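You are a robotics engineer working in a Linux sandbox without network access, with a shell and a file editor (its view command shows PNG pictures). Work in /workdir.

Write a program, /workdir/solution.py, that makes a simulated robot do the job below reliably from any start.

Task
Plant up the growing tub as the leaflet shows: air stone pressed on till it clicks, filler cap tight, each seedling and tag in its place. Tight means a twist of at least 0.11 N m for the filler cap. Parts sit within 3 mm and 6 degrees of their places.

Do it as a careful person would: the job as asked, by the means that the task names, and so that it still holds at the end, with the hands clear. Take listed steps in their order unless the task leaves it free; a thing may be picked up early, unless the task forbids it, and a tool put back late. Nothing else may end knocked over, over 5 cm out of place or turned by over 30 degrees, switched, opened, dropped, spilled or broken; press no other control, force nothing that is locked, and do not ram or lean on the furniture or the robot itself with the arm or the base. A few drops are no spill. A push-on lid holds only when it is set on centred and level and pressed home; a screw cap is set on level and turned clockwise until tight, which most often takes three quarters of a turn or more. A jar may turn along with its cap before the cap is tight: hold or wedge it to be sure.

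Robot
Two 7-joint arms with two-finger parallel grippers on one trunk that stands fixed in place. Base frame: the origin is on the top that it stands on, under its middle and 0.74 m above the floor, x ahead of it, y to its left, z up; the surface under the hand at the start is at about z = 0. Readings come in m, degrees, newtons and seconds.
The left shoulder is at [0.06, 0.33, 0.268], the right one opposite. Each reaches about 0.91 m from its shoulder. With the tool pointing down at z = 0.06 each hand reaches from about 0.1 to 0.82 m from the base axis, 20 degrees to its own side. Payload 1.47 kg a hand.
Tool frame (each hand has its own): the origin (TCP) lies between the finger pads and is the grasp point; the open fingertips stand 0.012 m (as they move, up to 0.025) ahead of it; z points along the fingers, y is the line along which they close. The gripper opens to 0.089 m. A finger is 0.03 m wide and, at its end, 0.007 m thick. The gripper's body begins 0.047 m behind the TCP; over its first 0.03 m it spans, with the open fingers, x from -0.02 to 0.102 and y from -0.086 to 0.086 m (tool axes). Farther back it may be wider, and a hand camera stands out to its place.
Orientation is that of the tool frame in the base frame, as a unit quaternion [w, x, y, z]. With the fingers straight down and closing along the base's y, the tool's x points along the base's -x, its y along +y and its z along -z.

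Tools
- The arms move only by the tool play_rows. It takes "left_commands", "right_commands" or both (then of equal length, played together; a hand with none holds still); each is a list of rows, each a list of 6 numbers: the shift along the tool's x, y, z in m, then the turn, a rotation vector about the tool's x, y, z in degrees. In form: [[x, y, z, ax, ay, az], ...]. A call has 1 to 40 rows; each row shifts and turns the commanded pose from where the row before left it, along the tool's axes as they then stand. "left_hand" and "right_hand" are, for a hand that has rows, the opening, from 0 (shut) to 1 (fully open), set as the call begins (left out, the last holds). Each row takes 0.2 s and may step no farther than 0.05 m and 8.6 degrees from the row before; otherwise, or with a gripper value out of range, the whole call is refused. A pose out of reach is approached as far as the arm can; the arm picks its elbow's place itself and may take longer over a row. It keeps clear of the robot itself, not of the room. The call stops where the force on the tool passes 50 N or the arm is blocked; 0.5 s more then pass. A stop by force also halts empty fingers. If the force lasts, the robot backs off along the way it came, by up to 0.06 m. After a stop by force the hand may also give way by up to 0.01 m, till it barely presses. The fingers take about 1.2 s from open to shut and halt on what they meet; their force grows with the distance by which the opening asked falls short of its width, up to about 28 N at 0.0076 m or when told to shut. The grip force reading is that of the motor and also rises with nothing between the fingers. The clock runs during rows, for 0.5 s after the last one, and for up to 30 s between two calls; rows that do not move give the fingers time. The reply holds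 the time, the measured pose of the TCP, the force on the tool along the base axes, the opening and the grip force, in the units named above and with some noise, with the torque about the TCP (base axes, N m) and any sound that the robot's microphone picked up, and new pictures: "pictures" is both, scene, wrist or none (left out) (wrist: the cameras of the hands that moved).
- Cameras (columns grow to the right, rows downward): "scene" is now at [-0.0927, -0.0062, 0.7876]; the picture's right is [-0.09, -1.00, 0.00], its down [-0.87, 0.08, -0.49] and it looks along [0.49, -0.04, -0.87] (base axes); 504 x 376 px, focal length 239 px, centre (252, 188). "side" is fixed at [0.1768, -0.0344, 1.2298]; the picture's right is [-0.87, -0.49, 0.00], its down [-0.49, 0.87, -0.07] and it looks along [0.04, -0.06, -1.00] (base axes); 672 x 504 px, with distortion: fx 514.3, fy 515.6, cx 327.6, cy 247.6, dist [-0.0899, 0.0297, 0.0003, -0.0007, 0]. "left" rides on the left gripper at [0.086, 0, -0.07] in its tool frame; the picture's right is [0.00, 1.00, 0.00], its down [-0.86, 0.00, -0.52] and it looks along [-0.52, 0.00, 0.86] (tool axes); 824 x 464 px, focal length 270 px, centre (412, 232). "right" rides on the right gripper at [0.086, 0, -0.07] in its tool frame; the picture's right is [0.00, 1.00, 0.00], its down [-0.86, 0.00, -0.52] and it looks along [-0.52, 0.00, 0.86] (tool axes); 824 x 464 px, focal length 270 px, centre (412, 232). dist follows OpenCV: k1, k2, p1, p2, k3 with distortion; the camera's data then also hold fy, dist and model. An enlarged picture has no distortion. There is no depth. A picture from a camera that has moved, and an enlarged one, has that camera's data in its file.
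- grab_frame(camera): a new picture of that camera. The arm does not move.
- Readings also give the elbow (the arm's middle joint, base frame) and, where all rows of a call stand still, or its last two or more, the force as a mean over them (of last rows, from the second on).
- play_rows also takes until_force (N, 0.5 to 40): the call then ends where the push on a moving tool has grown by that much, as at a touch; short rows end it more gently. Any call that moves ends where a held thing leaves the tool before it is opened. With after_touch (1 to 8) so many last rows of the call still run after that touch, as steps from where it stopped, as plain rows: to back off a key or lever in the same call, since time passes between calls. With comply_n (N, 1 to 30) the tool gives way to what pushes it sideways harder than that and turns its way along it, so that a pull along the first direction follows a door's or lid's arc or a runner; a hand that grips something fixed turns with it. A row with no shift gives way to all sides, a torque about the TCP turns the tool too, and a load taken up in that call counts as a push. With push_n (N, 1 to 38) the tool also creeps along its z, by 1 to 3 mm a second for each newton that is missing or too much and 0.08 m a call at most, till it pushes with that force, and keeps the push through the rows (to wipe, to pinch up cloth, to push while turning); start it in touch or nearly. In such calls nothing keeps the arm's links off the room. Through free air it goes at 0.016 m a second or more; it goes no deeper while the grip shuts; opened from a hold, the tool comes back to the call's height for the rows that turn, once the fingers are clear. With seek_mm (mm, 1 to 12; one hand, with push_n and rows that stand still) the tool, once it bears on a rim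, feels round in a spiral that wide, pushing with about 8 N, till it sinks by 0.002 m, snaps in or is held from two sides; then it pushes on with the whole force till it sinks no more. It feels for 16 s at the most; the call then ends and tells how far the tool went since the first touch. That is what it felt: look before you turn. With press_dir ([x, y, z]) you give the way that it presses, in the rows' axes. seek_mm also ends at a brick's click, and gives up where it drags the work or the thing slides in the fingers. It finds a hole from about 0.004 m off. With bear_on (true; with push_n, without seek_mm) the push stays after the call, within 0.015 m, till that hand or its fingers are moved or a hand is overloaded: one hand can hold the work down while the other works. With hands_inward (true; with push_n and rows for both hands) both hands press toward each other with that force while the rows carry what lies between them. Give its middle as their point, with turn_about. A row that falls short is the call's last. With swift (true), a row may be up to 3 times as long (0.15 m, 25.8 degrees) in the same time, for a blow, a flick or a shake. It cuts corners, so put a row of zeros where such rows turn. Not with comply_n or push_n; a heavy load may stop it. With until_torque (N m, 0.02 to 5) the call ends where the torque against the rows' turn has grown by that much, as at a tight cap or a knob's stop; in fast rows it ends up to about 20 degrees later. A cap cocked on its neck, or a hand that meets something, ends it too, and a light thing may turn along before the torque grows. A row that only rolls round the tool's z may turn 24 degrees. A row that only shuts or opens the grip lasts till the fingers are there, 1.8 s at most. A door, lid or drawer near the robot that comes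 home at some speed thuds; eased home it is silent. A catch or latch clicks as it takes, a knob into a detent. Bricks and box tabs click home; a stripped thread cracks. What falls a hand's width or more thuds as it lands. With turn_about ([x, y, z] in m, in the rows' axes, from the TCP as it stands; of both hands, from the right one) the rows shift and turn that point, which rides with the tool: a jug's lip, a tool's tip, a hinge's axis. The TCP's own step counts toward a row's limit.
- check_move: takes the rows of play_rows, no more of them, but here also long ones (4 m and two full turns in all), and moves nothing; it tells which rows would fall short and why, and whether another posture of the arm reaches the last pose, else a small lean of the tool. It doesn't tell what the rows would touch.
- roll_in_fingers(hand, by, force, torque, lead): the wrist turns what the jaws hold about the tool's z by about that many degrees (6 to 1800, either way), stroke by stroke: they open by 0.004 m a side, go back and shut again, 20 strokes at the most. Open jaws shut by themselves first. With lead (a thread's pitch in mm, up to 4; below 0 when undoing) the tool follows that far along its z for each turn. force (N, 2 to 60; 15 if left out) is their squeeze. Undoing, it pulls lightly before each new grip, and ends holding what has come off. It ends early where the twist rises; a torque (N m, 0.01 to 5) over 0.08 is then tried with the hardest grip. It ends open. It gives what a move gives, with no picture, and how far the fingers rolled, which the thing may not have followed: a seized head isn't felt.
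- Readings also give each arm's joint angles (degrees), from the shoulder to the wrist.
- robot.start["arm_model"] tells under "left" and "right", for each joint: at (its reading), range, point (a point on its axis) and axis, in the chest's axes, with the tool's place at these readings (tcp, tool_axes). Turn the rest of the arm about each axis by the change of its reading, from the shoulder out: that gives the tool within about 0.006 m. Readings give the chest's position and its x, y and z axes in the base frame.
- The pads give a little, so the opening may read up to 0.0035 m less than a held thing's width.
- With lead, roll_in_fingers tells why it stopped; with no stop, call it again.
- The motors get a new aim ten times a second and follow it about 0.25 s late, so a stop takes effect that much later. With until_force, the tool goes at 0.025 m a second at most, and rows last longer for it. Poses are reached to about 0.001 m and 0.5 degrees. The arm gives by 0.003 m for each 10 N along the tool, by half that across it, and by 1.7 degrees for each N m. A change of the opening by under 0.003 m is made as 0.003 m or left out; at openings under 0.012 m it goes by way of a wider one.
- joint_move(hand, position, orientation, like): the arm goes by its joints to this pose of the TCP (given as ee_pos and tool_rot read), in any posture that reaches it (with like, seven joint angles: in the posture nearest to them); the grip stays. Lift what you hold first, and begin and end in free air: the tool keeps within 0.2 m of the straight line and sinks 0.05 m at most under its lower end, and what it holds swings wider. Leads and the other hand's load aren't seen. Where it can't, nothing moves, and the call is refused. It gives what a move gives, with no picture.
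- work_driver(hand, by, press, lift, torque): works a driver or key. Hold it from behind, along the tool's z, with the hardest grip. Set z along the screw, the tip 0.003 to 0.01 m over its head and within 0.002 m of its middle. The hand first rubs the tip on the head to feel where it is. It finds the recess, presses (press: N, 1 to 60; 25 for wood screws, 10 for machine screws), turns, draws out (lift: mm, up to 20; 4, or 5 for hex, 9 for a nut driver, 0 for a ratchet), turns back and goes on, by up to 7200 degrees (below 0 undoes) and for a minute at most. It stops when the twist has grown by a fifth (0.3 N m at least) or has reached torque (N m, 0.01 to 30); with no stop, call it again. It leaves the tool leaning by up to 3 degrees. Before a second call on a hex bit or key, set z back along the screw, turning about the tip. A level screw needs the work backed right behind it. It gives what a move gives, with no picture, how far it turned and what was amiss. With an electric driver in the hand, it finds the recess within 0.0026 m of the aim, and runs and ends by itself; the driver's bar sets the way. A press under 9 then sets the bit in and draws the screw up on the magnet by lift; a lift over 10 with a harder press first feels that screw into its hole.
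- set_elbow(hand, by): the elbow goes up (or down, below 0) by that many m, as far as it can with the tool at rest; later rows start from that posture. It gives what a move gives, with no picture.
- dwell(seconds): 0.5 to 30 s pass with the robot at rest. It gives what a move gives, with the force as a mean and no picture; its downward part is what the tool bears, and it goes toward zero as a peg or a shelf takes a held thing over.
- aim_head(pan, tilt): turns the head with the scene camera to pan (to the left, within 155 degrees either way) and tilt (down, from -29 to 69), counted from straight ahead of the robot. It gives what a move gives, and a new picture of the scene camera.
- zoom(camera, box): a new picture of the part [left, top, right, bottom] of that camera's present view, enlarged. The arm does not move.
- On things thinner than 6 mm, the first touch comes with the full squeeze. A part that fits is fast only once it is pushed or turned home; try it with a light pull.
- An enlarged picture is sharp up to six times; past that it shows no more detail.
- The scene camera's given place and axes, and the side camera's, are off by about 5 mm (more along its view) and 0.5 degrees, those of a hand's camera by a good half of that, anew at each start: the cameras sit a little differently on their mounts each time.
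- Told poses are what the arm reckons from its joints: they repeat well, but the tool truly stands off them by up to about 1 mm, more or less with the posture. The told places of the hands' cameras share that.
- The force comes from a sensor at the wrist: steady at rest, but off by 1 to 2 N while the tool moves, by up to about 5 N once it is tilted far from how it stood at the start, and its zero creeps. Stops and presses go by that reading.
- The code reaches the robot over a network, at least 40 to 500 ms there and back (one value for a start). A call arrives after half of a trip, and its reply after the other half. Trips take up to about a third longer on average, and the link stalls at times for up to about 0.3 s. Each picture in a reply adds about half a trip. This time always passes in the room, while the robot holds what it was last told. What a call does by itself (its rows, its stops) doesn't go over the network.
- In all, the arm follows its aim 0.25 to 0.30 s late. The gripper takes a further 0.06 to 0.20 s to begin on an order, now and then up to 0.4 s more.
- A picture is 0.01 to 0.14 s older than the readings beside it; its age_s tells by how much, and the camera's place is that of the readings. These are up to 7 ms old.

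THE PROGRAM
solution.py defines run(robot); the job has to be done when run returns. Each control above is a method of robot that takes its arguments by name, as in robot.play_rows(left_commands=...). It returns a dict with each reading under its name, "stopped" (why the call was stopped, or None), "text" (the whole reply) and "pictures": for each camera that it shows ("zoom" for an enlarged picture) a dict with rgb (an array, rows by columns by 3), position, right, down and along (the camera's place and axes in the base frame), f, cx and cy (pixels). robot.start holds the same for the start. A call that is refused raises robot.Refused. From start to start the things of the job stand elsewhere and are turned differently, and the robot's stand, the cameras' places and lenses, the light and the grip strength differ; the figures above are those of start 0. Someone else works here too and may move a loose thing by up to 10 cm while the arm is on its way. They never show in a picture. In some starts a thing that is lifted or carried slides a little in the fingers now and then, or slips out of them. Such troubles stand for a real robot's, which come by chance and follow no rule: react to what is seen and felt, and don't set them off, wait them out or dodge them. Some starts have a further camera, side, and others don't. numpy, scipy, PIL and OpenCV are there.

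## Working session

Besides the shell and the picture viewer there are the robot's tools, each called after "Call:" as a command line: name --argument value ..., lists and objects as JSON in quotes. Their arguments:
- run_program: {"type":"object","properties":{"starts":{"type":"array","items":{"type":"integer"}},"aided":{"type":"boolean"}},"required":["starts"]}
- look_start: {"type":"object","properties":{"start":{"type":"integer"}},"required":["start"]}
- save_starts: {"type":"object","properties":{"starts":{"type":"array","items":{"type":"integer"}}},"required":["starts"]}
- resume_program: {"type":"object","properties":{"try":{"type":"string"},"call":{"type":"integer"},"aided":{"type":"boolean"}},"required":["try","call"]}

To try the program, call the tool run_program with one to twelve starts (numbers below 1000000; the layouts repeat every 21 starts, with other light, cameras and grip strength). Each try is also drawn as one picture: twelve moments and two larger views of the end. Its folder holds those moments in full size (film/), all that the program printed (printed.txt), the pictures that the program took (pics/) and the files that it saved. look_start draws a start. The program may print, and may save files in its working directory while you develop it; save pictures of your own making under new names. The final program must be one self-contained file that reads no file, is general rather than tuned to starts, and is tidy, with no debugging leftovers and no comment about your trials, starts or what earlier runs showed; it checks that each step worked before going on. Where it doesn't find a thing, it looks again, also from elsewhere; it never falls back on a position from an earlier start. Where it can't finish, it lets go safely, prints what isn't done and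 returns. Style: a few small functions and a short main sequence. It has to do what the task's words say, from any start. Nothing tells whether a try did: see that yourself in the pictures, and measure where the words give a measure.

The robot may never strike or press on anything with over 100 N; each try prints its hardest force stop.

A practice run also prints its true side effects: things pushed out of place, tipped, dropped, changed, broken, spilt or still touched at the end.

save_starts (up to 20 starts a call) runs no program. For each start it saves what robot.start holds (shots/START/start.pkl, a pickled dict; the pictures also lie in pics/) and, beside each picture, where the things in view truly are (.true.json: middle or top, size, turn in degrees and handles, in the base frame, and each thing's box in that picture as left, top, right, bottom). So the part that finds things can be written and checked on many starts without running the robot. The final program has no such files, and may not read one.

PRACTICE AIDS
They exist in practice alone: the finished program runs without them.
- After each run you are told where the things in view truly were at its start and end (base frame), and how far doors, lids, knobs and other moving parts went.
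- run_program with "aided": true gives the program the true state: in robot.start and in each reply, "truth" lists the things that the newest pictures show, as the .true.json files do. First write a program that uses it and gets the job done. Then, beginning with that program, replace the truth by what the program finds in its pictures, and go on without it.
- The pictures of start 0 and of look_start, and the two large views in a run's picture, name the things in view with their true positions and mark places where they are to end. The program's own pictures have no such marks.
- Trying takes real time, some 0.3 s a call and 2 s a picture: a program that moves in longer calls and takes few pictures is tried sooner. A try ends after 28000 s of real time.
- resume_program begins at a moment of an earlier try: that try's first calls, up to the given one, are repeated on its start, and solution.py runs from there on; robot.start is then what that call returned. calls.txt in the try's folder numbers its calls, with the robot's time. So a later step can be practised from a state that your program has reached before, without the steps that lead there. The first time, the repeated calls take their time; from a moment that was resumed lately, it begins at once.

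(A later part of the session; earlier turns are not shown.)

View /workdir/tmp/m.png

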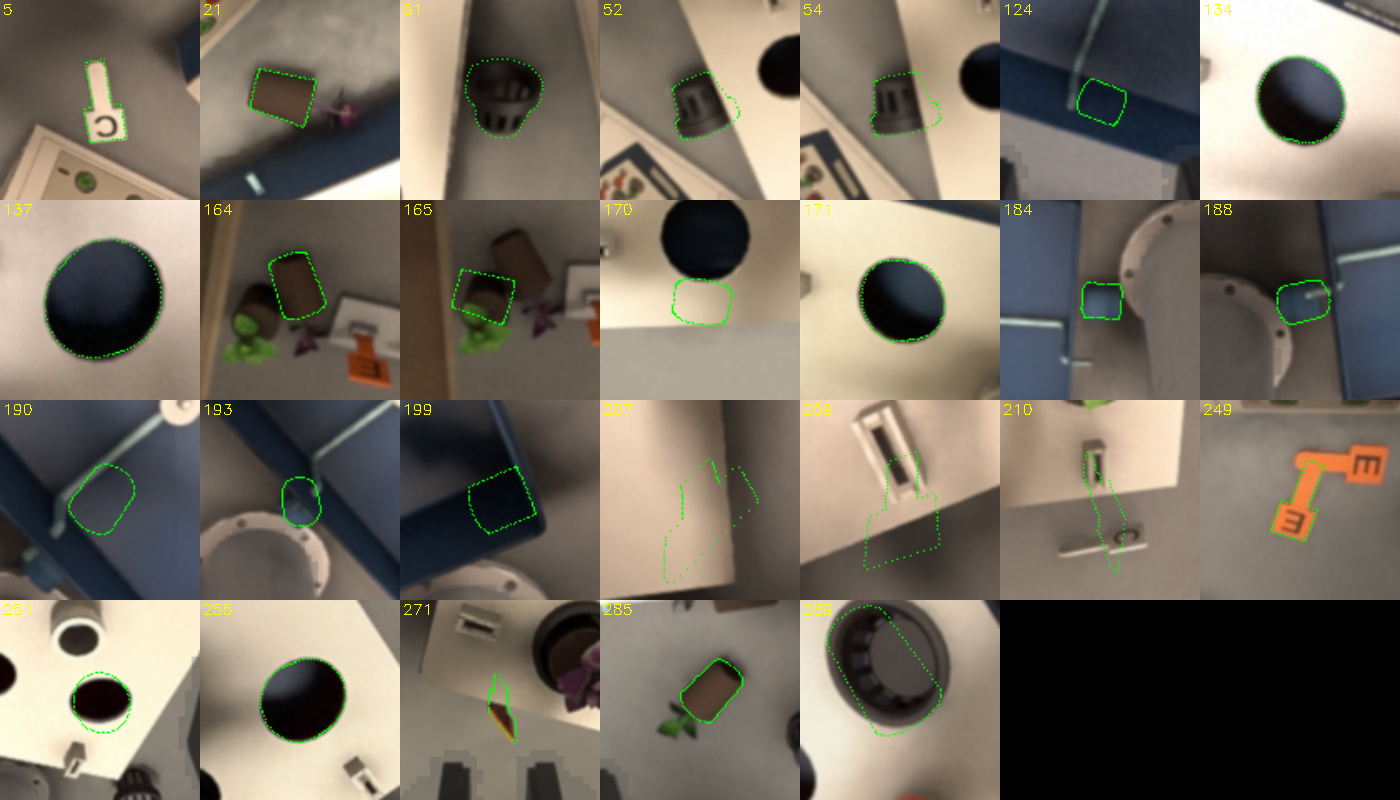

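```bash
cd /workdir; wc -l src/*.py; cat src/a_head.py src/b_kinds.py src/c_arm.py
```

```text
  135 src/a_head.py
  139 src/b_kinds.py
  174 src/c_arm.py
  146 src/d_view.py
  150 src/e_room.py
  177 src/f_plan.py
  244 src/g_find.py
  226 src/h_steps.py
 1391 total
"""Plant up the growing tub: air stone, lid, filler cap, net pots, seedlings and tags.

Lengths are in metres, angles in degrees, and poses are 4 x 4 matrices in the base frame.
"""
import itertools
import warnings
from collections import Counter
from contextlib import suppress
from dataclasses import dataclass, replace

import cv2
import numpy as np
from numpy.linalg import inv, norm
from scipy.linalg import null_space
from scipy.optimize import least_squares
from scipy.sparse.csgraph import dijkstra
from scipy.spatial.transform import Rotation


class Setback(Exception):
    """A step did not work out as planned."""


class Refusal(Setback):
    """The robot would not make a move."""


# ---------------------------------------------------------------- geometry

def pose(x=0.0, y=0.0, z=0.0, yaw=0.0, pitch=0.0, roll=0.0):
    T = np.eye(4)
    T[:3, :3] = Rotation.from_euler("ZYX", [yaw, pitch, roll], degrees=True).as_matrix()
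    T[:3, 3] = x, y, z
    return T


def moved(T, points):
    return points @ np.swapaxes(T[..., :3, :3], -1, -2) + T[..., None, :3, 3]


def at_height(T, z):
    T = T.copy()
    T[..., 2, 3] = z
    return T


def unit(vectors):
    return vectors / norm(vectors, axis=-1, keepdims=True).clip(1e-12)


def heading(vector):
    return np.degrees(np.arctan2(vector[..., 1], vector[..., 0]))


def wrapped(angle, period=360):
    return (angle + period / 2) % period - period / 2


def apart(A, B):
    """Distance between two poses, seen from above."""
    return norm(A[:2, 3] - B[:2, 3])


def tilt(T):
    return np.degrees(np.arccos(np.clip(T[2, 2], -1, 1)))


def ring(radius, z, x=0.0, y=0.0, count=40):
    a = np.linspace(0, 2 * np.pi, count, endpoint=False)
    return np.c_[x + radius * np.cos(a), y + radius * np.sin(a), np.full(count, z)]


def slab(half_x, half_y, *heights, x=0.0, y=0.0):
    corners = itertools.product((x - half_x, x + half_x), (y - half_y, y + half_y), heights)
    return np.array(list(corners))


def block(T, half_x, half_y, top, radius=0.0, x=0.0, y=0.0):
    """An upright obstacle: a rectangle in the frame T, grown by a radius."""
    centre = (T @ pose(x, y))[:3, 3]
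    return [centre[0], centre[1], np.radians(heading(T[:3, 0])), half_x, half_y, radius, centre[2] + top]


def clearance(centres, radii, blocks):
    """Least distance from each set of spheres to the blocks."""
    x, y, turn, half_x, half_y, radius, top = np.array(blocks, np.float32).T
    c = centres.astype(np.float32)[..., None]
    dx, dy = c[..., 0, :] - x, c[..., 1, :] - y
    u = np.abs(dx * np.cos(turn) + dy * np.sin(turn)) - half_x
    v = np.abs(dy * np.cos(turn) - dx * np.sin(turn)) - half_y
    side = np.hypot(u.clip(0), v.clip(0)) + np.maximum(u, v).clip(None, 0) - radius
    above = c[..., 2, :] - top
    distance = np.hypot(side.clip(0), above.clip(0)) + np.maximum(side, above).clip(None, 0)
    return (distance.min(-1) - radii).min(-1)


def spacing(centres, radii, other_centres, other_radii):
    """Least distance between two sets of spheres, for each posture."""
    return (norm(centres[:, :, None] - other_centres[:, None], axis=-1) - other_radii - radii[:, None]).min((1, 2))


def ground_gap(places, blocks):
    """How far each place is from the nearest block, seen from above."""
    return clearance(places[:, None] * [1, 1, 0] - [0, 0, 1], 0, blocks)


def silhouette(body, eye, count):
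    """Points spread along the outline that an eye sees of a body of convex pieces, and their tangents."""
    pieces = body.reshape(-1, *body.shape[-2:])
    back = unit(unit(eye - pieces).mean((0, 1)))
    across = null_space([back])[:, 0]

    def flat(points):
        return (points - eye) @ np.c_[across, np.cross(back, across)] / ((eye - points) @ back)[:, None]

    hulls = [piece[cv2.convexHull(np.float32(flat(piece)), returnPoints=False)[:, 0]] for piece in pieces]
    corners, sides = np.vstack(hulls), np.vstack([np.roll(hull, -1, 0) - hull for hull in hulls])
    ends = np.cumsum(norm(sides, axis=1))
    way = (np.arange(count) + 0.5) / count * ends[-1]
    side = np.searchsorted(ends, way)
    tangents = unit(sides[side])
    points = corners[side] + sides[side] - tangents * (ends[side] - way)[:, None]
    bare = np.ones(count, bool)
    for hull in hulls:
        inward = unit(np.cross(hull - eye, hull - np.roll(hull, -1, 0)))
        bare &= ((points - eye) @ inward.T).min(1) < 1e-4
    return points[bare], tangents[bare]


def rim(shape, width, count=24):
    """Pairs of points just inside and just outside a shape's outline."""
    places, tangents = silhouette(shape, np.array([0, 0, 99]), count)
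    outward = np.cross(tangents, [0, 0, 1])
    inside = places - min(width, np.ptp(places, axis=0)[:2].min() / 2) * outward
    return np.stack([inside, inside + 2 * width * outward], 1)


# ---------------------------------------------------------------- the parts

@dataclass(eq=False)
class Kind:
    """What is known of a part, in its own frame (origin under its middle).

    mark: how to spot it from above: hue, height, contrast and the point pairs that show it.
    outlines: convex bodies, each with the hue in which it stands out.
    solids: the arguments of block() that cover it.
    yaws: the turns in which it looks different.
    width, grip_height: where the fingertips take it.
    rests: the tilts at which it can come to rest.
    sign: what tells its ends apart: a hue, points that show it and points that don't.
    """
    name: str
    mark: tuple
    outlines: list
    solids: list
    yaws: tuple = (0,)
    width: float = 0.0
    grip_height: float = 0.0
    rests: tuple = (0,)
    sign: tuple = None

    @property
    def round(self):
        return len(self.yaws) == 1

    @property
    def height(self):
        return max(solid[2] for solid in self.solids)

    @property
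    def radius(self):
        return norm(self.outlines[0][0][..., :2], axis=-1).max()


def turned(*profile):
    return np.vstack([ring(radius, z) for radius, z in profile])


CORNERS = list(itertools.product((1, -1), (1, -1)))
HOLES = [(0.066 * i, 0.043 * j) for i, j in CORNERS]
SLOTS = [(0.122 * i, 0.043 * j) for i, j in CORNERS]
HALF_TURN = tuple(range(0, 180, 4))
FRONT = rim(slab(0.21, 0.025, 0, y=0.017), 0.009, 48)
PLUG = [(turned((0.0145, 0.0043), (0.0172, 0.0442)), "dark")]
BLADE = [(np.array([slab(0.007, 0.0011, 0, 0.038), slab(0.015, 0.0011, 0.038, 0.068)]), None)]

TUB = Kind("tub", ("blue", 0.07, 0.25, rim(slab(0.147, 0.092, 0), 0.015, 36)),
           [(slab(0.145, 0.09, 0, 0.084), "blue"), (turned((0.0112, 0.006), (0.0112, 0.018)), "pale")],
           [(0.145, 0.09, 0.003)] + [(0.145, 0.003, 0.085, 0, 0, y) for y in (-0.087, 0.087)]
           + [(0.003, 0.09, 0.085, 0, x, 0) for x in (-0.142, 0.142)], HALF_TURN)
LID = Kind("lid", ("bright", 0.015, 0.3, np.vstack([rim(slab(0.145, 0.09, 0), 0.007, 28)]
                                                   + [rim(ring(0.0223, 0, *hole), -0.007, 4) for hole in HOLES])),
           [(slab(0.145, 0.09, 0.014), "bright")] + [(ring(0.0223, 0.014, *hole), "dark") for hole in HOLES]
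           + [(slab(0.0075, 0.0016, 0.029, x=x, y=y), "dark") for x, y in SLOTS],
           [(0.145, 0.09, 0), (0, 0, 0.04, 0.016)], HALF_TURN, 0.032, 0.02)
LEAFLET = Kind("leaflet", ("pale", 0.015, 0.2, FRONT[FRONT[:, 1, 1] < 0.04]),
               [(np.vstack([slab(0.21, 0, 0.004), slab(0.21, 0, 0.264, y=0.15)]), None)],
               [(0.212, 0.095 - y / 2, 1.73 * y + 0.035, 0, 0, 0.095 + y / 2) for y in np.arange(0, 0.15, 0.017)],
               tuple(range(-110, -69, 2)))
HOLDER = Kind("tag holder", ("bright", 0.015, 0.2, rim(slab(0.095, 0.0215, 0), 0.006, 32)),
              [(slab(0.095, 0.0215, 0.012), "bright")], [(0.095, 0.0215, 0.028)], HALF_TURN)
STONE = Kind("air stone", ("blue", 0.015, 0.5, rim(ring(0.0155, 0), 0.007)),
             [(turned((0.0144, 0), (0.0144, 0.028), (0.009, 0.031)), "blue")], [(0, 0, 0.03, 0.015)],
             (0,), 0.0285, 0.012, (0, 90, 180), ("dark", ring(0.002, 0), ring(0.009, 0)))
CAP = Kind("filler cap", ("red", 0.015, 0.6, rim(ring(0.02, 0), 0.006)),
           [(turned((0.0197, 0.001), (0.0197, 0.0185)), "red")], [(0, 0, 0.018, 0.02)],
           (0,), 0.0396, 0.005, (0, 90, 180), ("dark", ring(0.014, 0), ring(0.018, 0)))
POT = Kind("net pot", ("dark", 0.03, 0.6, rim(ring(0.027, 0), 0.007)),
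           [(np.array([turned((0.0165, 0), (0.022, 0.027)), turned((0.0256, 0.027), (0.0256, 0.0368))]), "dark")],
           [(0, 0, 0.036, 0.026)], (0,), 0.049, 0.027, (0, 74, 180))
GREEN, PURPLE = (Kind(f"{colour} seedling", (colour, 0.07, 0.17, rim(ring(0.018, 0), 0.011)), PLUG,
                      [(0, 0, 0.078, 0.019)], (0,), 0.0336, 0.032, (0, 86),
                      (colour, turned((0.009, 0.066), (0.009, 0.074)), ring(0.005, 0.02)))
                 for colour in ("green", "purple"))
ORANGE, WHITE = TAGS = [Kind(f"{colour} tag", (name, 0.053, 0.45, rim(slab(0.015, 0.0011, 0), 0.006)), BLADE,
                             [(0.015, 0.002, 0.068)], HALF_TURN, 0.0023, 0.048, (0, 90, 78))
                        for colour, name in (("orange", "red"), ("white", "bright"))]


def resting(kind):
    """For each way in which a part can rest: the kind with the mark that it then has, and its pose over the ground."""
    for angle in kind.rests:
        tipped = pose(pitch=angle) @ pose(yaw=90 * (kind in TAGS and angle == 90))
        points = moved(tipped, kind.outlines[0][0]).reshape(-1, 3)
        frame = pose(*-points.mean(0)[:2], -points[:, 2].min()) @ tipped
        body, name = moved(frame, kind.outlines[0][0]), kind.outlines[0][1] or kind.mark[0]
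        fallen = replace(kind, mark=(name, body[..., 2].mean(), 0.45, rim(body, 0.005)),
                         yaws=range(0, 360, 15) if angle < 180 else (0,))
        yield (fallen, frame) if angle else (kind, pose())


@dataclass(eq=False)
class Thing:
    """A part in the room, or a seat for one, placed relative to the thing that carries it."""
    kind: Kind
    offset: np.ndarray
    base: "Thing" = None
    away: bool = False

    @property
    def pose(self):
        return self.base.pose @ self.offset if self.base else self.offset

    @property
    def middle(self):
        return (self.pose @ pose(z=self.kind.height / 2))[:3, 3]

    @property
    def body(self):
        return moved(self.pose, self.kind.outlines[0][0]).reshape(-1, 3)

    @property
    def upright(self):
        return tilt(self.pose) < 1

    @property
    def flat(self):
        return self.kind in TAGS and abs(self.pose[2, 1]) > 0.7

    def spun(self, turn):
        """The same, turned about the vertical through its middle; for what nothing carries."""
        return replace(self, offset=pose(*self.middle, turn) @ pose(*-self.middle) @ self.offset)

    def fills(self, seat):
        off = self.middle - seat.middle
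        return self.kind is seat.kind and not self.away and tilt(self.pose) < 6 and norm(off) < 0.004 and off[2] < 0.0015

    def blocks(self):
        if self.away or self.kind is POT and self.base:
            return []
        if self.upright:
            return [block(self.pose, *solid) for solid in self.kind.solids]
        centre, size, turn = cv2.minAreaRect(np.float32(self.body[:, :2]))
        return [block(pose(*centre, 0, turn), size[0] / 2, size[1] / 2, self.body[:, 2].max())]


# ---------------------------------------------------------------- arms

FULL_GAP = 0.089
HOVER = 0.25
TUCKED = ([-35, 0, 125, 0, 90], [-10, 0, 95, 0, 95])
EASY_RANGE = np.array([[-170, -110, -170, 15, -170, -90, -160], [170, 110, 170, 184, 170, 170, 160]])
STILL = [0.0] * 6
HAND_BODY = [(0.045, 0, -0.04, 0.016), (0.086, 0, -0.07, 0.027), (0.068, 0, -0.105, 0.03), (0.04, 0, -0.14, 0.035),
             (0, 0, -0.14, 0.05)]


def tip_length(gap):
    """How far the fingertips stand ahead of the grasp point."""
    return np.sqrt(0.055 ** 2 - (gap / 2 - 0.01) ** 2) - 0.03


def finger_spheres(gap):
    """Rows of x, y, z and radius that cover the fingers, in the tool frame."""
    tip, half = tip_length(gap), gap / 2
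    finger = [(x, half + 0.004, tip - 0.004, 0.005) for x in (-0.011, 0, 0.011)]
    finger += [(x, half + 0.007, tip - back, 0.009) for x in (-0.008, 0.008) for back in (0.017, 0.031)]
    finger += [(0, half + 0.008, tip - 0.05, 0.019), (0, 0.75 * half + 0.028, tip - 0.077, 0.026), (0, 0.03, -0.1, 0.042)]
    return np.array(finger + [(x, -y, z, r) for x, y, z, r in finger])


class Arm:
    """One arm: its kinematics, its latest readings and its basic moves."""

    def __init__(self, robot, side, readings):
        self.robot, self.side, self.readings = robot, side, readings
        model, chest = robot.start["arm_model"][side], np.array(robot.start["chest position"])
        self.zero, self.limits = np.array(model["at"]), np.array(model["range"])
        self.points = np.array(model["point"]) + chest
        self.axes = np.array(model["axis"]) / norm(model["axis"], axis=1)[:, None]
        self.home = pose(*(model["tcp"] + chest))
        self.home[:3, :3] = Rotation.from_matrix(np.array(model["tool_axes"]).T).as_matrix()
        self.foot = pose(*self.points[0, :2])
        self.inward = -np.sign(self.foot[1, 3])
        self.rest = self.read("joint angles")
        self.links = self.cover_links()
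        self.mount, self.grey, self.load, self.snags, self.clicked = np.zeros(6), np.zeros(3), [], [], False

    def cover_links(self):
        """For each link up to the wrist, rows of x, y, z and radius at the model's posture."""
        _, shoulder, top, elbow, _, wrist, flange = self.points
        up, out, bend = top - shoulder, -self.inward * self.axes, self.home[:3, 2]
        back = self.axes[4] * (self.axes[4] @ (elbow - wrist))
        links = [[(shoulder, 0.06)],
                 [(shoulder + share * up - 0.07 * out[1], 0.056) for share in (0, 0.17, 0.34)]
                 + [(shoulder + share * up, 0.056) for share in (0.45, 0.62, 0.8)],
                 [(elbow, 0.058), (elbow - 0.035 * out[3], 0.056), (shoulder + 0.92 * up, 0.056)]
                 + [(shoulder + 0.96 * up - 0.028 * out[3], 0.052)],
                 [(elbow + 0.068 * out[3], 0.067), ((elbow + wrist + 0.8 * back) / 2 + 0.068 * out[3], 0.06)]
                 + [(wrist + 0.8 * back + 0.05 * out[3], 0.054)] + [(wrist + share * back, 0.052) for share in (0.75, 0.6, 0.45)],
                 [(wrist + share * back + side * out[5], 0.044) for share, side in ((0.35, 0.045), (0.18, 0.07), (0, 0.068))],
                 [(wrist, 0.056), (flange - 0.125 * bend, 0.052), (flange - 0.07 * bend, 0.052), (flange - 0.02 * bend, 0.052)]]
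        return [np.array([[*centre, radius] for centre, radius in link]) for link in links]

    def read(self, name):
        return np.array(self.readings[f"{self.side}_{name}"], float)

    @property
    def tool(self):
        T = pose(*self.read("ee_pos"))
        T[:3, :3] = Rotation.from_quat(np.roll(self.read("tool_rot"), -1)).as_matrix()
        return T

    def frames(self, Q):
        """How each link has moved from the model's posture, for rows of joint angles."""
        turns = np.tile(np.eye(4), (7, len(Q), 1, 1))
        for turn, point, axis, angle in zip(turns, self.points, self.axes, (Q - self.zero).T):
            turn[:, :3, :3] = Rotation.from_rotvec(angle[:, None] * axis, degrees=True).as_matrix()
            turn[:, :3, 3] = point - turn[:, :3, :3] @ point
        return np.array(list(itertools.accumulate(turns, np.matmul)))

    def forward(self, q):
        return self.frames(q[None])[6, 0] @ self.home

    def inverse(self, goals, Q):
        """Joint angles near Q for the goal poses, and whether each is reached."""
        for _ in range(25):
            frames = self.frames(Q).swapaxes(0, 1)
            T, axes = frames[:, 6] @ self.home, (frames[..., :3, :3] @ self.axes[..., None])[..., 0]
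            places = moved(frames, self.points[:, None])[:, :, 0]
            turn = Rotation.from_matrix(goals[:, :3, :3] @ T[:, :3, :3].transpose(0, 2, 1)).as_rotvec()
            error = np.hstack([goals[:, :3, 3] - T[:, :3, 3], 0.3 * turn])
            J = np.concatenate([np.cross(axes, T[:, None, :3, 3] - places), 0.3 * axes], 2)
            damped = J.transpose(0, 2, 1) @ J + 1e-4 * np.eye(6)
            step = np.degrees(J @ np.linalg.solve(damped, error[..., None]))[..., 0]
            step /= np.maximum(1, np.abs(step).max(1) / 20)[:, None]
            Q = np.clip(Q + step, self.limits[:, 0] + 3, self.limits[:, 1] - 3)
        return Q, norm(error, axis=1) < 0.001

    def guess(self, goals, swing):
        """Elbow-up joint angles to start a search from, with the elbow swung aside."""
        bearing = heading(goals[:, :3, 3] - self.foot[:3, 3])
        Q = np.tile([0.0, -30, 0, 140, 0, 70, 0], (len(goals), 1))
        Q[:, 0] = self.axes[0, 2] * bearing + swing
        Q[:, 2] -= swing
        Q[:, 6] = self.axes[0, 2] * wrapped(bearing - 90 - heading(goals[:, :3, 1]))
        return Q

    def spheres(self, Q, gap, load=()):
        """Spheres that cover the links, then the hand and a load: centres, radii, count of links."""
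        frames, hand = self.frames(Q), np.vstack([finger_spheres(gap), HAND_BODY, *load])
        frames[6] = frames[6] @ self.home
        centres = [moved(frame, rows[:, :3]) for frame, rows in zip(frames, self.links + [hand])]
        radii = np.vstack(self.links + [hand])[:, 3]
        return np.concatenate(centres, 1), radii, len(radii) - len(hand)

    def call(self, control, **arguments):
        try:
            reply = getattr(self.robot, control)(**arguments)
        except self.robot.Refused as refusal:
            raise Refusal(f"the {self.side} arm refused a move: {refusal}") from refusal
        self.readings.update(reply)
        self.clicked |= "heard: snap" in reply["text"]
        if "left the tool" in str(reply.get("stopped")):
            raise Setback(f"something slipped out of the {self.side} hand")
        return reply

    def play(self, rows, gap=None, **options):
        if gap is not None:
            options[f"{self.side}_hand"] = float(np.clip(gap / FULL_GAP, 0, 1))
        return self.call("play_rows", **{f"{self.side}_commands": rows}, **options)

    def slide(self, goal, step=0.04, **options):
        """Move the tool on a straight line."""
        start = self.tool
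        shift = goal[:3, 3] - start[:3, 3]
        turn = Rotation.from_matrix(start[:3, :3].T @ goal[:3, :3]).as_rotvec(degrees=True)
        count = int(np.clip(np.ceil(max(norm(shift) / step, norm(turn) / 8)), 1, 39))
        frames = start[:3, :3] @ Rotation.from_rotvec(np.outer(np.arange(count), turn / count), True).as_matrix()
        rows = [[*map(float, R.T @ shift / count), *map(float, turn / count)] for R in frames]
        return self.play(rows + [STILL], **options)

    def lower(self, goal, gap=None, force=4, step=0.01):
        """Line up over a goal, then sink till it is reached or touched. Returns the height left."""
        self.slide(at_height(goal, self.tool[2, 3]), gap=gap)
        self.slide(goal, step, until_force=force)
        return self.tool[2, 3] - goal[2, 3]

    def reach(self, goal, gap=None):
        """Sink to a goal in free air. A place where that fails is shunned from then on."""
        if self.lower(goal, gap) > 0.003:
            self.snags.append(goal)
            raise Setback(f"something is in the way of the {self.side} hand")

    def rise(self):
        """Go straight up to the height for travelling, gently at first."""
        for height, step in ((min(HOVER, self.tool[2, 3] + 0.03), 0.006), (HOVER, 0.025)):
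            if height > self.tool[2, 3] + 0.002:
                self.slide(at_height(self.tool, height), step)

    def press(self, force, rows, **options):
        """Push straight down for the time of so many rows."""
        self.play([STILL] * rows, push_n=force, press_dir=(-self.tool[2, :3]).tolist(), **options)

    def let_go(self, gap):
        self.load = []
        if self.read("finger_gap") < gap:
            self.play([STILL] * 2, gap=gap)
        self.rise()

    def swing(self, q):
        """Move by the joints to a posture."""
        T = self.forward(q)
        quaternion = np.roll(Rotation.from_matrix(T[:3, :3]).as_quat(), 1)
        reply = self.call("joint_move", hand=self.side, position=T[:3, 3].tolist(),
                          orientation=quaternion.tolist(), like=q.tolist())
        if reply["stopped"]:
            raise Setback(f"the {self.side} arm was stopped on its way")
```

```bash
cd /workdir; cat src/d_view.py src/e_room.py
```

```text
# ---------------------------------------------------------------- pictures

class View:
    """One picture of a hand camera, and how far away the robot itself blocks each pixel."""

    def __init__(self, arm, picture, spheres):
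        self.arm, self.tool = arm, arm.tool
        self.told = pose(*picture["position"])
        self.told[:3, :3] = np.array([picture["right"], picture["down"], picture["along"]]).T
        self.focal, self.centre = picture["f"], np.array([picture["cx"], picture["cy"]]) - 0.5
        height, width = picture["rgb"].shape[:2]
        pixels = np.stack(np.meshgrid(np.arange(1.5, width, 4), np.arange(1.5, height, 4)), -1)
        rays = np.dstack([(pixels - self.centre) / self.focal, np.ones(pixels.shape[:2])])
        centres = moved(inv(self.camera()), spheres[:, :3])
        along = unit(rays) @ centres.T
        pierced = ((centres ** 2).sum(1) - along ** 2 < (spheres[:, 3] + 0.002) ** 2) & (along > 0)
        cover = cv2.resize(np.where(pierced, along, 9).min(2), (width, height), interpolation=cv2.INTER_NEAREST)
        rgb = cv2.GaussianBlur(picture["rgb"].astype(np.float32), (0, 0), 0.8)
        self.layers = np.dstack([np.log(rgb + 8), cover]).astype(np.float32)

    def camera(self, mount=None):
        return self.told @ pose(*(self.arm.mount if mount is None else mount))

    def project(self, points, mount=None):
        camera = self.camera(mount)
        local = (points - camera[:3, 3]) @ camera[:3, :3]
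        return local[..., :2] / local[..., 2:].clip(1e-3) * self.focal + self.centre

    def colours(self, points, nudge=0.0):
        """Log colours, relative to the bench's grey, for a 2-D array of points; NaN where unseen."""
        u, v = np.moveaxis(self.project(points) + nudge, -1, 0).astype(np.float32)
        seen = cv2.remap(self.layers, u, v, cv2.INTER_LINEAR, borderValue=(np.nan,) * 4)
        open_view = seen[..., 3] > norm(points - self.told[:3, 3], axis=-1) - 0.04
        return np.where(open_view[..., None], seen[..., :3] - self.arm.grey, np.nan)


HUES = {
    "bright": lambda r, g, b: (r + g + b) / 3,
    "dark": lambda r, g, b: -(r + g + b) / 3,
    "blue": lambda r, g, b: b - r,
    "pale": lambda r, g, b: r + g - b,
    "red": lambda r, g, b: r - np.maximum(g, b),
    "green": lambda r, g, b: g - np.maximum(r, b),
    "purple": lambda r, g, b: np.minimum(r, b) - g,
}


def hue(name, colours):
    return HUES[name](*np.moveaxis(colours, -1, 0))


def grid(centre, half_x, half_y, z, step=0.003):
    xs, ys = (c + np.arange(-half, half + step / 2, step) for c, half in zip(centre, (half_x, half_y)))
    return np.stack(np.meshgrid(xs, ys, [z], indexing="ij"), -1)[:, :, 0]


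def mosaic(views, points):
    """The colours that the steeper views agree on."""
    layers = []
    for view in views:
        ray = points - view.told[:3, 3]
        steep = np.hypot(ray[..., 0], ray[..., 1]) < -1.2 * ray[..., 2]
        layers.append(np.where(steep[..., None], view.colours(points), np.nan))
    layers = np.sort(layers, axis=0)
    count = np.isfinite(layers).sum(0, keepdims=True)
    return sum(np.take_along_axis(layers, i.clip(0), 0)[0] for i in ((count - 1) // 2, count // 2)) / 2


def candidates(kind, views, centre, half_x, half_y, z, step=0.003):
    """Poses at which the kind's mark shows in an area, best first, with their scores."""
    name, level, contrast, pairs = kind.mark
    points = grid(centre, half_x, half_y, z + level, step)
    image = np.pad(hue(name, mosaic(views, points)).astype(np.float32) / contrast, 90, constant_values=np.nan)
    rows, columns = points.shape[:2]
    best, best_yaw = np.full((rows, columns), -1.0), np.zeros((rows, columns))
    for yaw in kind.yaws:
        total, seen = np.zeros((2, rows, columns), np.float32)
        for pair in np.rint(moved(pose(yaw=yaw), pairs) / step).astype(int) + 90:
            inner, outer = (image[i:i + rows, j:j + columns] for i, j, _ in pair)
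            rise = np.clip(inner - outer, -1, 1)
            total += np.where(np.isfinite(rise), rise, 0)
            seen += np.isfinite(rise)
        score = total / np.maximum(seen, 0.7 * len(pairs))
        best_yaw[score > best] = yaw
        best = np.maximum(best, score)
    best = cv2.GaussianBlur(best, (0, 0), 0.7)
    peaks = np.argwhere((best >= cv2.dilate(best, np.ones((11, 11)))) & (best > 0.25))
    found = [(best[i, j], pose(*points[i, j, :2], z, best_yaw[i, j])) for i, j in peaks]
    return sorted(found, key=lambda entry: -entry[0])


def edges(view, body, name, reach):
    """Find the edges near a body's outline: outline points, pixels found, normals, pixel size."""
    count = int(np.clip(norm(np.ptp(body.reshape(-1, 3), axis=0)) / 0.0007, 24, 120))
    points, tangents = silhouette(body, view.camera()[:3, 3], count)
    pixel = norm(points - view.told[:3, 3], axis=1).min() / view.focal
    pixels = view.project(points)
    normals = unit(view.project(points + 1e-4 * tangents) - pixels)[:, ::-1] * [-1, 1]
    span = np.clip(np.ceil(reach / pixel), 2, 60)
    offsets = np.arange(-span - 2, span + 2.1, 0.5)
    colours = view.colours(points[:, None], offsets[:, None] * normals[:, None])
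    seen = np.isfinite(colours).all((1, 2))
    steps = colours[seen, 1:-7] - colours[seen, 7:-1]
    slope = hue(name, steps) if name else norm(steps, axis=2)
    peak = (slope * (1 - 0.3 * (offsets[4:-4] / span) ** 2)).argmax(1)
    light = np.exp(2 * np.take_along_axis(colours[seen], (peak[:, None] + np.arange(9))[..., None], 1))
    gains = (np.diff(light, axis=1) * (light[:, -1:] - light[:, :1])).sum(2).clip(1e-12)
    shift = offsets[peak] + gains @ np.arange(0.25, 4, 0.5) / gains.sum(1)
    shift[slope.max(1) < 0.1] = 99
    return points[seen], pixels[seen] + shift[:, None] * normals[seen], normals[seen], pixel


def fit(views, outlines, T, spread, reach=0.008, axes=None, calibrate=None):
    """Adjust a pose, within its spread along some axes, until the outlines lie on the pictures' edges.

    Returns the pose and, for each view, the share of the outlines that was found.
    With calibrate, the mount of that arm's camera is adjusted as well.
    """
    if axes is None:
        axes = pose(*moved(T, outlines[0][0]).reshape(-1, 3).mean(0))
    scale = np.r_[spread, [0.003] * 3 + [0.4] * 3 if calibrate else [0] * 6]
    free, first, x = scale > 0, inv(axes) @ T, np.zeros(12)
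    for reach in reach * np.array([1, 0.6, 0.3, 0.15, 0.1]):
        found = [(view, *edges(view, moved(T, body), name, reach)) for view in views for body, name in outlines]
        found = [(view, moved(inv(T), points), pixels, normals, max(1, 0.0003 / pixel, reach / pixel / 4))
                 for view, points, pixels, normals, pixel in found]

        def misfit(values):
            x[free] = values * scale[free]
            T = axes @ pose(*x[:6]) @ first
            return np.concatenate([((view.project(moved(T, points), x[6:] if calibrate else None) - pixels) * normals).sum(1) / noise
                                   for view, points, pixels, normals, noise in found])

        def cost(values):
            error = misfit(values)
            return np.r_[np.sign(error) * np.sqrt(np.log1p(error ** 2)), values]

        error = misfit(least_squares(cost, x[free] / scale[free], max_nfev=12).x)
        T = axes @ pose(*x[:6]) @ first
        if calibrate:
            calibrate.mount = x[6:].copy()
    hits = np.split(np.abs(error) < 1.5, np.cumsum([len(entry[1]) for entry in found])[:-1])
    shares = np.reshape([hit.mean() if len(hit) > 10 else np.nan for hit in hits], (len(views), -1))
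    return T, np.nan_to_num(np.nanmean(shares, 1))


# ---------------------------------------------------------------- the room

def bench_end(view):
    """Where the grey bench gives way to the warm floor, on the robot's right."""
    points = grid((0.5, -0.675), 0.2, 0.325, 0, 0.004)
    colours = view.colours(points)
    warmth = np.where(colours.max(2) > np.log(33), -hue("blue", colours), np.nan)
    fall = np.nan_to_num(np.clip(warmth[:, :-4] - warmth[:, 4:], -0.25, 0.25)).mean(0)
    return points[0, fall.argmax() + 2, 1]


class Room:
    """The arms, the things and the free space between them. One arm works while the other rests."""

    def __init__(self, robot):
        readings = dict(robot.start)
        self.arms = [Arm(robot, side, readings) for side in ("left", "right")]
        self.end = bench_end(self.view(self.arms[1], robot.start["pictures"]["right"]))
        self.fixtures = [block(pose(0, self.end - 0.558), 2, 0.5, 2), block(pose(0.18, self.end - 0.13), 0.03, 0.1, 2, 0.012),
                         block(pose(-0.08), 0.03, 0, 1, 0.05), block(pose(-0.02), 0.06, 0, 0.08, 0.045),
                         block(pose(0.36, self.end + 1.62), 0.12, 0.5, 0.11),
                         block(pose(0.62, self.end + 1.8), 0.12, 0.5, 0.27)]
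        self.fixtures += [block(arm.foot, 0, 0, 0.015, 0.066) for arm in self.arms]
        self.bench = (0.32, self.end + 0.56), 0.39, 0.58
        self.things, self.job, self.stands = [], [], []
        self.explored, self.rounds, self.random = False, itertools.count(), np.random.default_rng(0)

    def other(self, arm):
        return self.arms[arm is self.arms[0]]

    def all(self, *kinds):
        return [thing for thing in self.things if thing.kind in kinds]

    def blocks(self, without=None):
        if not self.explored:
            return self.fixtures + [block(pose(0.6), 0.1, 1, 0.27), block(pose(), 2, 2, 0.15)]
        return self.fixtures + [solid for thing in self.things if thing is not without for solid in thing.blocks()]

    def ground(self, kind, place):
        """The height at which a part comes to rest at a place: on the bench, the tub or the lid."""
        tops = {TUB: 0.084} if kind is LID else {TUB: 0.006, LID: 0.014}
        return max([0] + [thing.pose[2, 3] + tops[thing.kind] for thing in self.all(*tops)
                          if (np.abs(moved(inv(thing.pose), place[None])[0, :2]) < (0.145, 0.09)).all()])

    def holds_up(self, kind, place, ground):
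        """Whether a part at a place is still on the bench, and on the same ground."""
        centre, *halves = self.bench
        return bool(np.all(np.abs(place[:2] - centre) < np.subtract(halves, 0.04))) and self.ground(kind, place) == ground

    def vacant(self, thing):
        """The seats and stands that a thing fits into and that no other thing takes."""
        others = [other for other in self.things if other.kind.outlines is thing.kind.outlines and other is not thing]
        return [replace(seat, kind=thing.kind) for seat in self.job + self.stands
                if seat.kind.outlines is thing.kind.outlines and all(apart(seat.pose, o.pose) > 0.015 for o in others)]

    def view(self, arm, picture):
        other = self.other(arm)
        centres, radii, _ = other.spheres(other.read("joint angles")[None], other.read("finger_gap"))
        fingers = finger_spheres(arm.read("finger_gap"))
        columns = [(*a.foot[:2, 3], z, 0.05) for a in self.arms for z in np.arange(0.03, 0.25, 0.05)]
        return View(arm, picture, np.vstack([np.c_[centres[0], radii], columns,
                                             np.c_[moved(arm.tool, fingers[:, :3]), fingers[:, 3]]]))

    def look(self, arm):
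        return self.view(arm, arm.call("grab_frame", camera=arm.side)["pictures"][arm.side])

    def margin(self, arm, Q, gap, without=None, load=()):
        """The free space around the arm in each posture: to the room, the other arm, itself and the bench."""
        centres, radii, links = arm.spheres(Q, gap, load)
        other = self.other(arm)
        theirs, their_radii, _ = other.spheres(other.rest[None], FULL_GAP)
        columns = [block(arm.foot, 0, 0, 0.34, 0.06), block(other.foot, 0, 0, 0.25, 0.052)]
        upper, wrist, lowest = slice(7), slice(links - 4, None), centres[..., 2] - radii
        margins = [clearance(centres, radii, self.blocks(without)),
                   spacing(centres, radii, theirs, their_radii) - 0.06,
                   spacing(centres[:, wrist], radii[wrist], centres[:, upper], radii[upper]),
                   clearance(centres[:, links:], radii[links:].clip(0.025), columns),
                   lowest[:, radii > 0.02].min(1) - 0.004]
        return np.where(lowest.min(1) > -0.002, np.min(margins, 0), -1)

    def toll(self, arm, leg, ends):
        """What it costs that a leg leaves little room. Near the ends of the way, their own room is enough."""
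        Q = np.linspace(*leg, 2 + int(np.ptp(leg, axis=0).max() / 2.5))
        space = self.margin(arm, np.vstack([ends, Q]), arm.read("finger_gap"), load=arm.load)
        wanted = (space[:2] - 0.004 + 0.0004 * np.abs(Q[:, None] - ends).max(2)).min(1).clip(None, 0.011)
        return 2e4 * max(0, np.max(wanted - space[2:])) if np.all(space[2:] > wanted.clip(None, -0.003)) else np.inf

    def route(self, arm, goal, refused):
        """The postures on a short and free way to a goal, drawing the hand in between if need be."""
        ends = np.array([arm.read("joint angles"), goal])
        vias = np.array([np.r_[turn, tuck, roll] for tuck in (*TUCKED, *ends[:, 1:6])
                         for turn in (*ends[:, 0], 25) for roll in ends[:, 6]])
        strays = self.random.choice(np.vstack([vias, *[ends] * 8]), 90) + self.random.normal(0, 12, (90, 7))
        vias = np.vstack([vias, strays.clip(*EASY_RANGE)])
        stops = np.vstack([ends, vias[self.margin(arm, vias, FULL_GAP, load=arm.load) > 0.004][:60]])
        costs, checked = 80 + np.abs(stops[:, None] - stops).max(2), set()
        for leg in refused:
            costs[np.ix_(*(np.abs(stops - end).max(1) < 5 for end in leg))] = np.inf
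        while (onward := dijkstra(costs.T, indices=1, return_predecessors=True)[1])[0] >= 0:
            way = [0]
            while way[-1] != 1:
                way.append(onward[way[-1]])
            fresh = set(zip(way, way[1:])) - checked
            if not fresh:
                return stops[way[1:]]
            for leg in fresh:
                costs[leg] += self.toll(arm, stops[list(leg)], ends)
            checked |= fresh
        raise Setback(f"there is no free way for the {arm.side} arm")

    def travel(self, arm, goal):
        """Go to a posture, by another way if the robot refuses one. A goal that fails is shunned from then on."""
        self.rest(self.other(arm))
        refused = []
        arm.snags.append(arm.forward(goal))
        for _ in range(4):
            try:
                for posture in self.route(arm, goal, refused):
                    arm.swing(posture)
                return arm.snags.pop()
            except Refusal:
                refused.append(np.array([arm.read("joint angles"), posture]))
        raise Setback(f"the {arm.side} arm finds no way there")

    def rest(self, arm):
        if np.abs(arm.read("joint angles") - arm.rest).max() > 5:
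            self.travel(arm, arm.rest)

    def lookouts(self, arm, bearings):
        """High postures that look down on the bench at these bearings, counted inward."""
        postures = []
        for bearing in bearings:
            goals = np.array([arm.foot @ pose(yaw=bearing * arm.inward) @ pose(reach, 0, 0.43, 0, -lean, 180)
                              for reach, lean in ((0.38, 20), (0.42, 10), (0.46, 0))])
            Q, reached = arm.inverse(goals, arm.guess(goals, 0))
            postures += list(Q[reached & (self.margin(arm, Q, FULL_GAP) > 0.01)][:1])
        return postures

    def make_way(self):
        """Raise both hands and give each arm a resting place at its own side."""
        for arm in self.arms:
            raised = arm.tool
            raised[1:3, 3] = np.maximum(raised[1:3, 3], [self.end + 0.1, 0.38])
            arm.slide(raised)
            arm.rest = arm.read("joint angles")
        for arm in self.arms:
            arm.rest = self.lookouts(arm, range(-50, 30, 10))[0]
            self.rest(arm)
```

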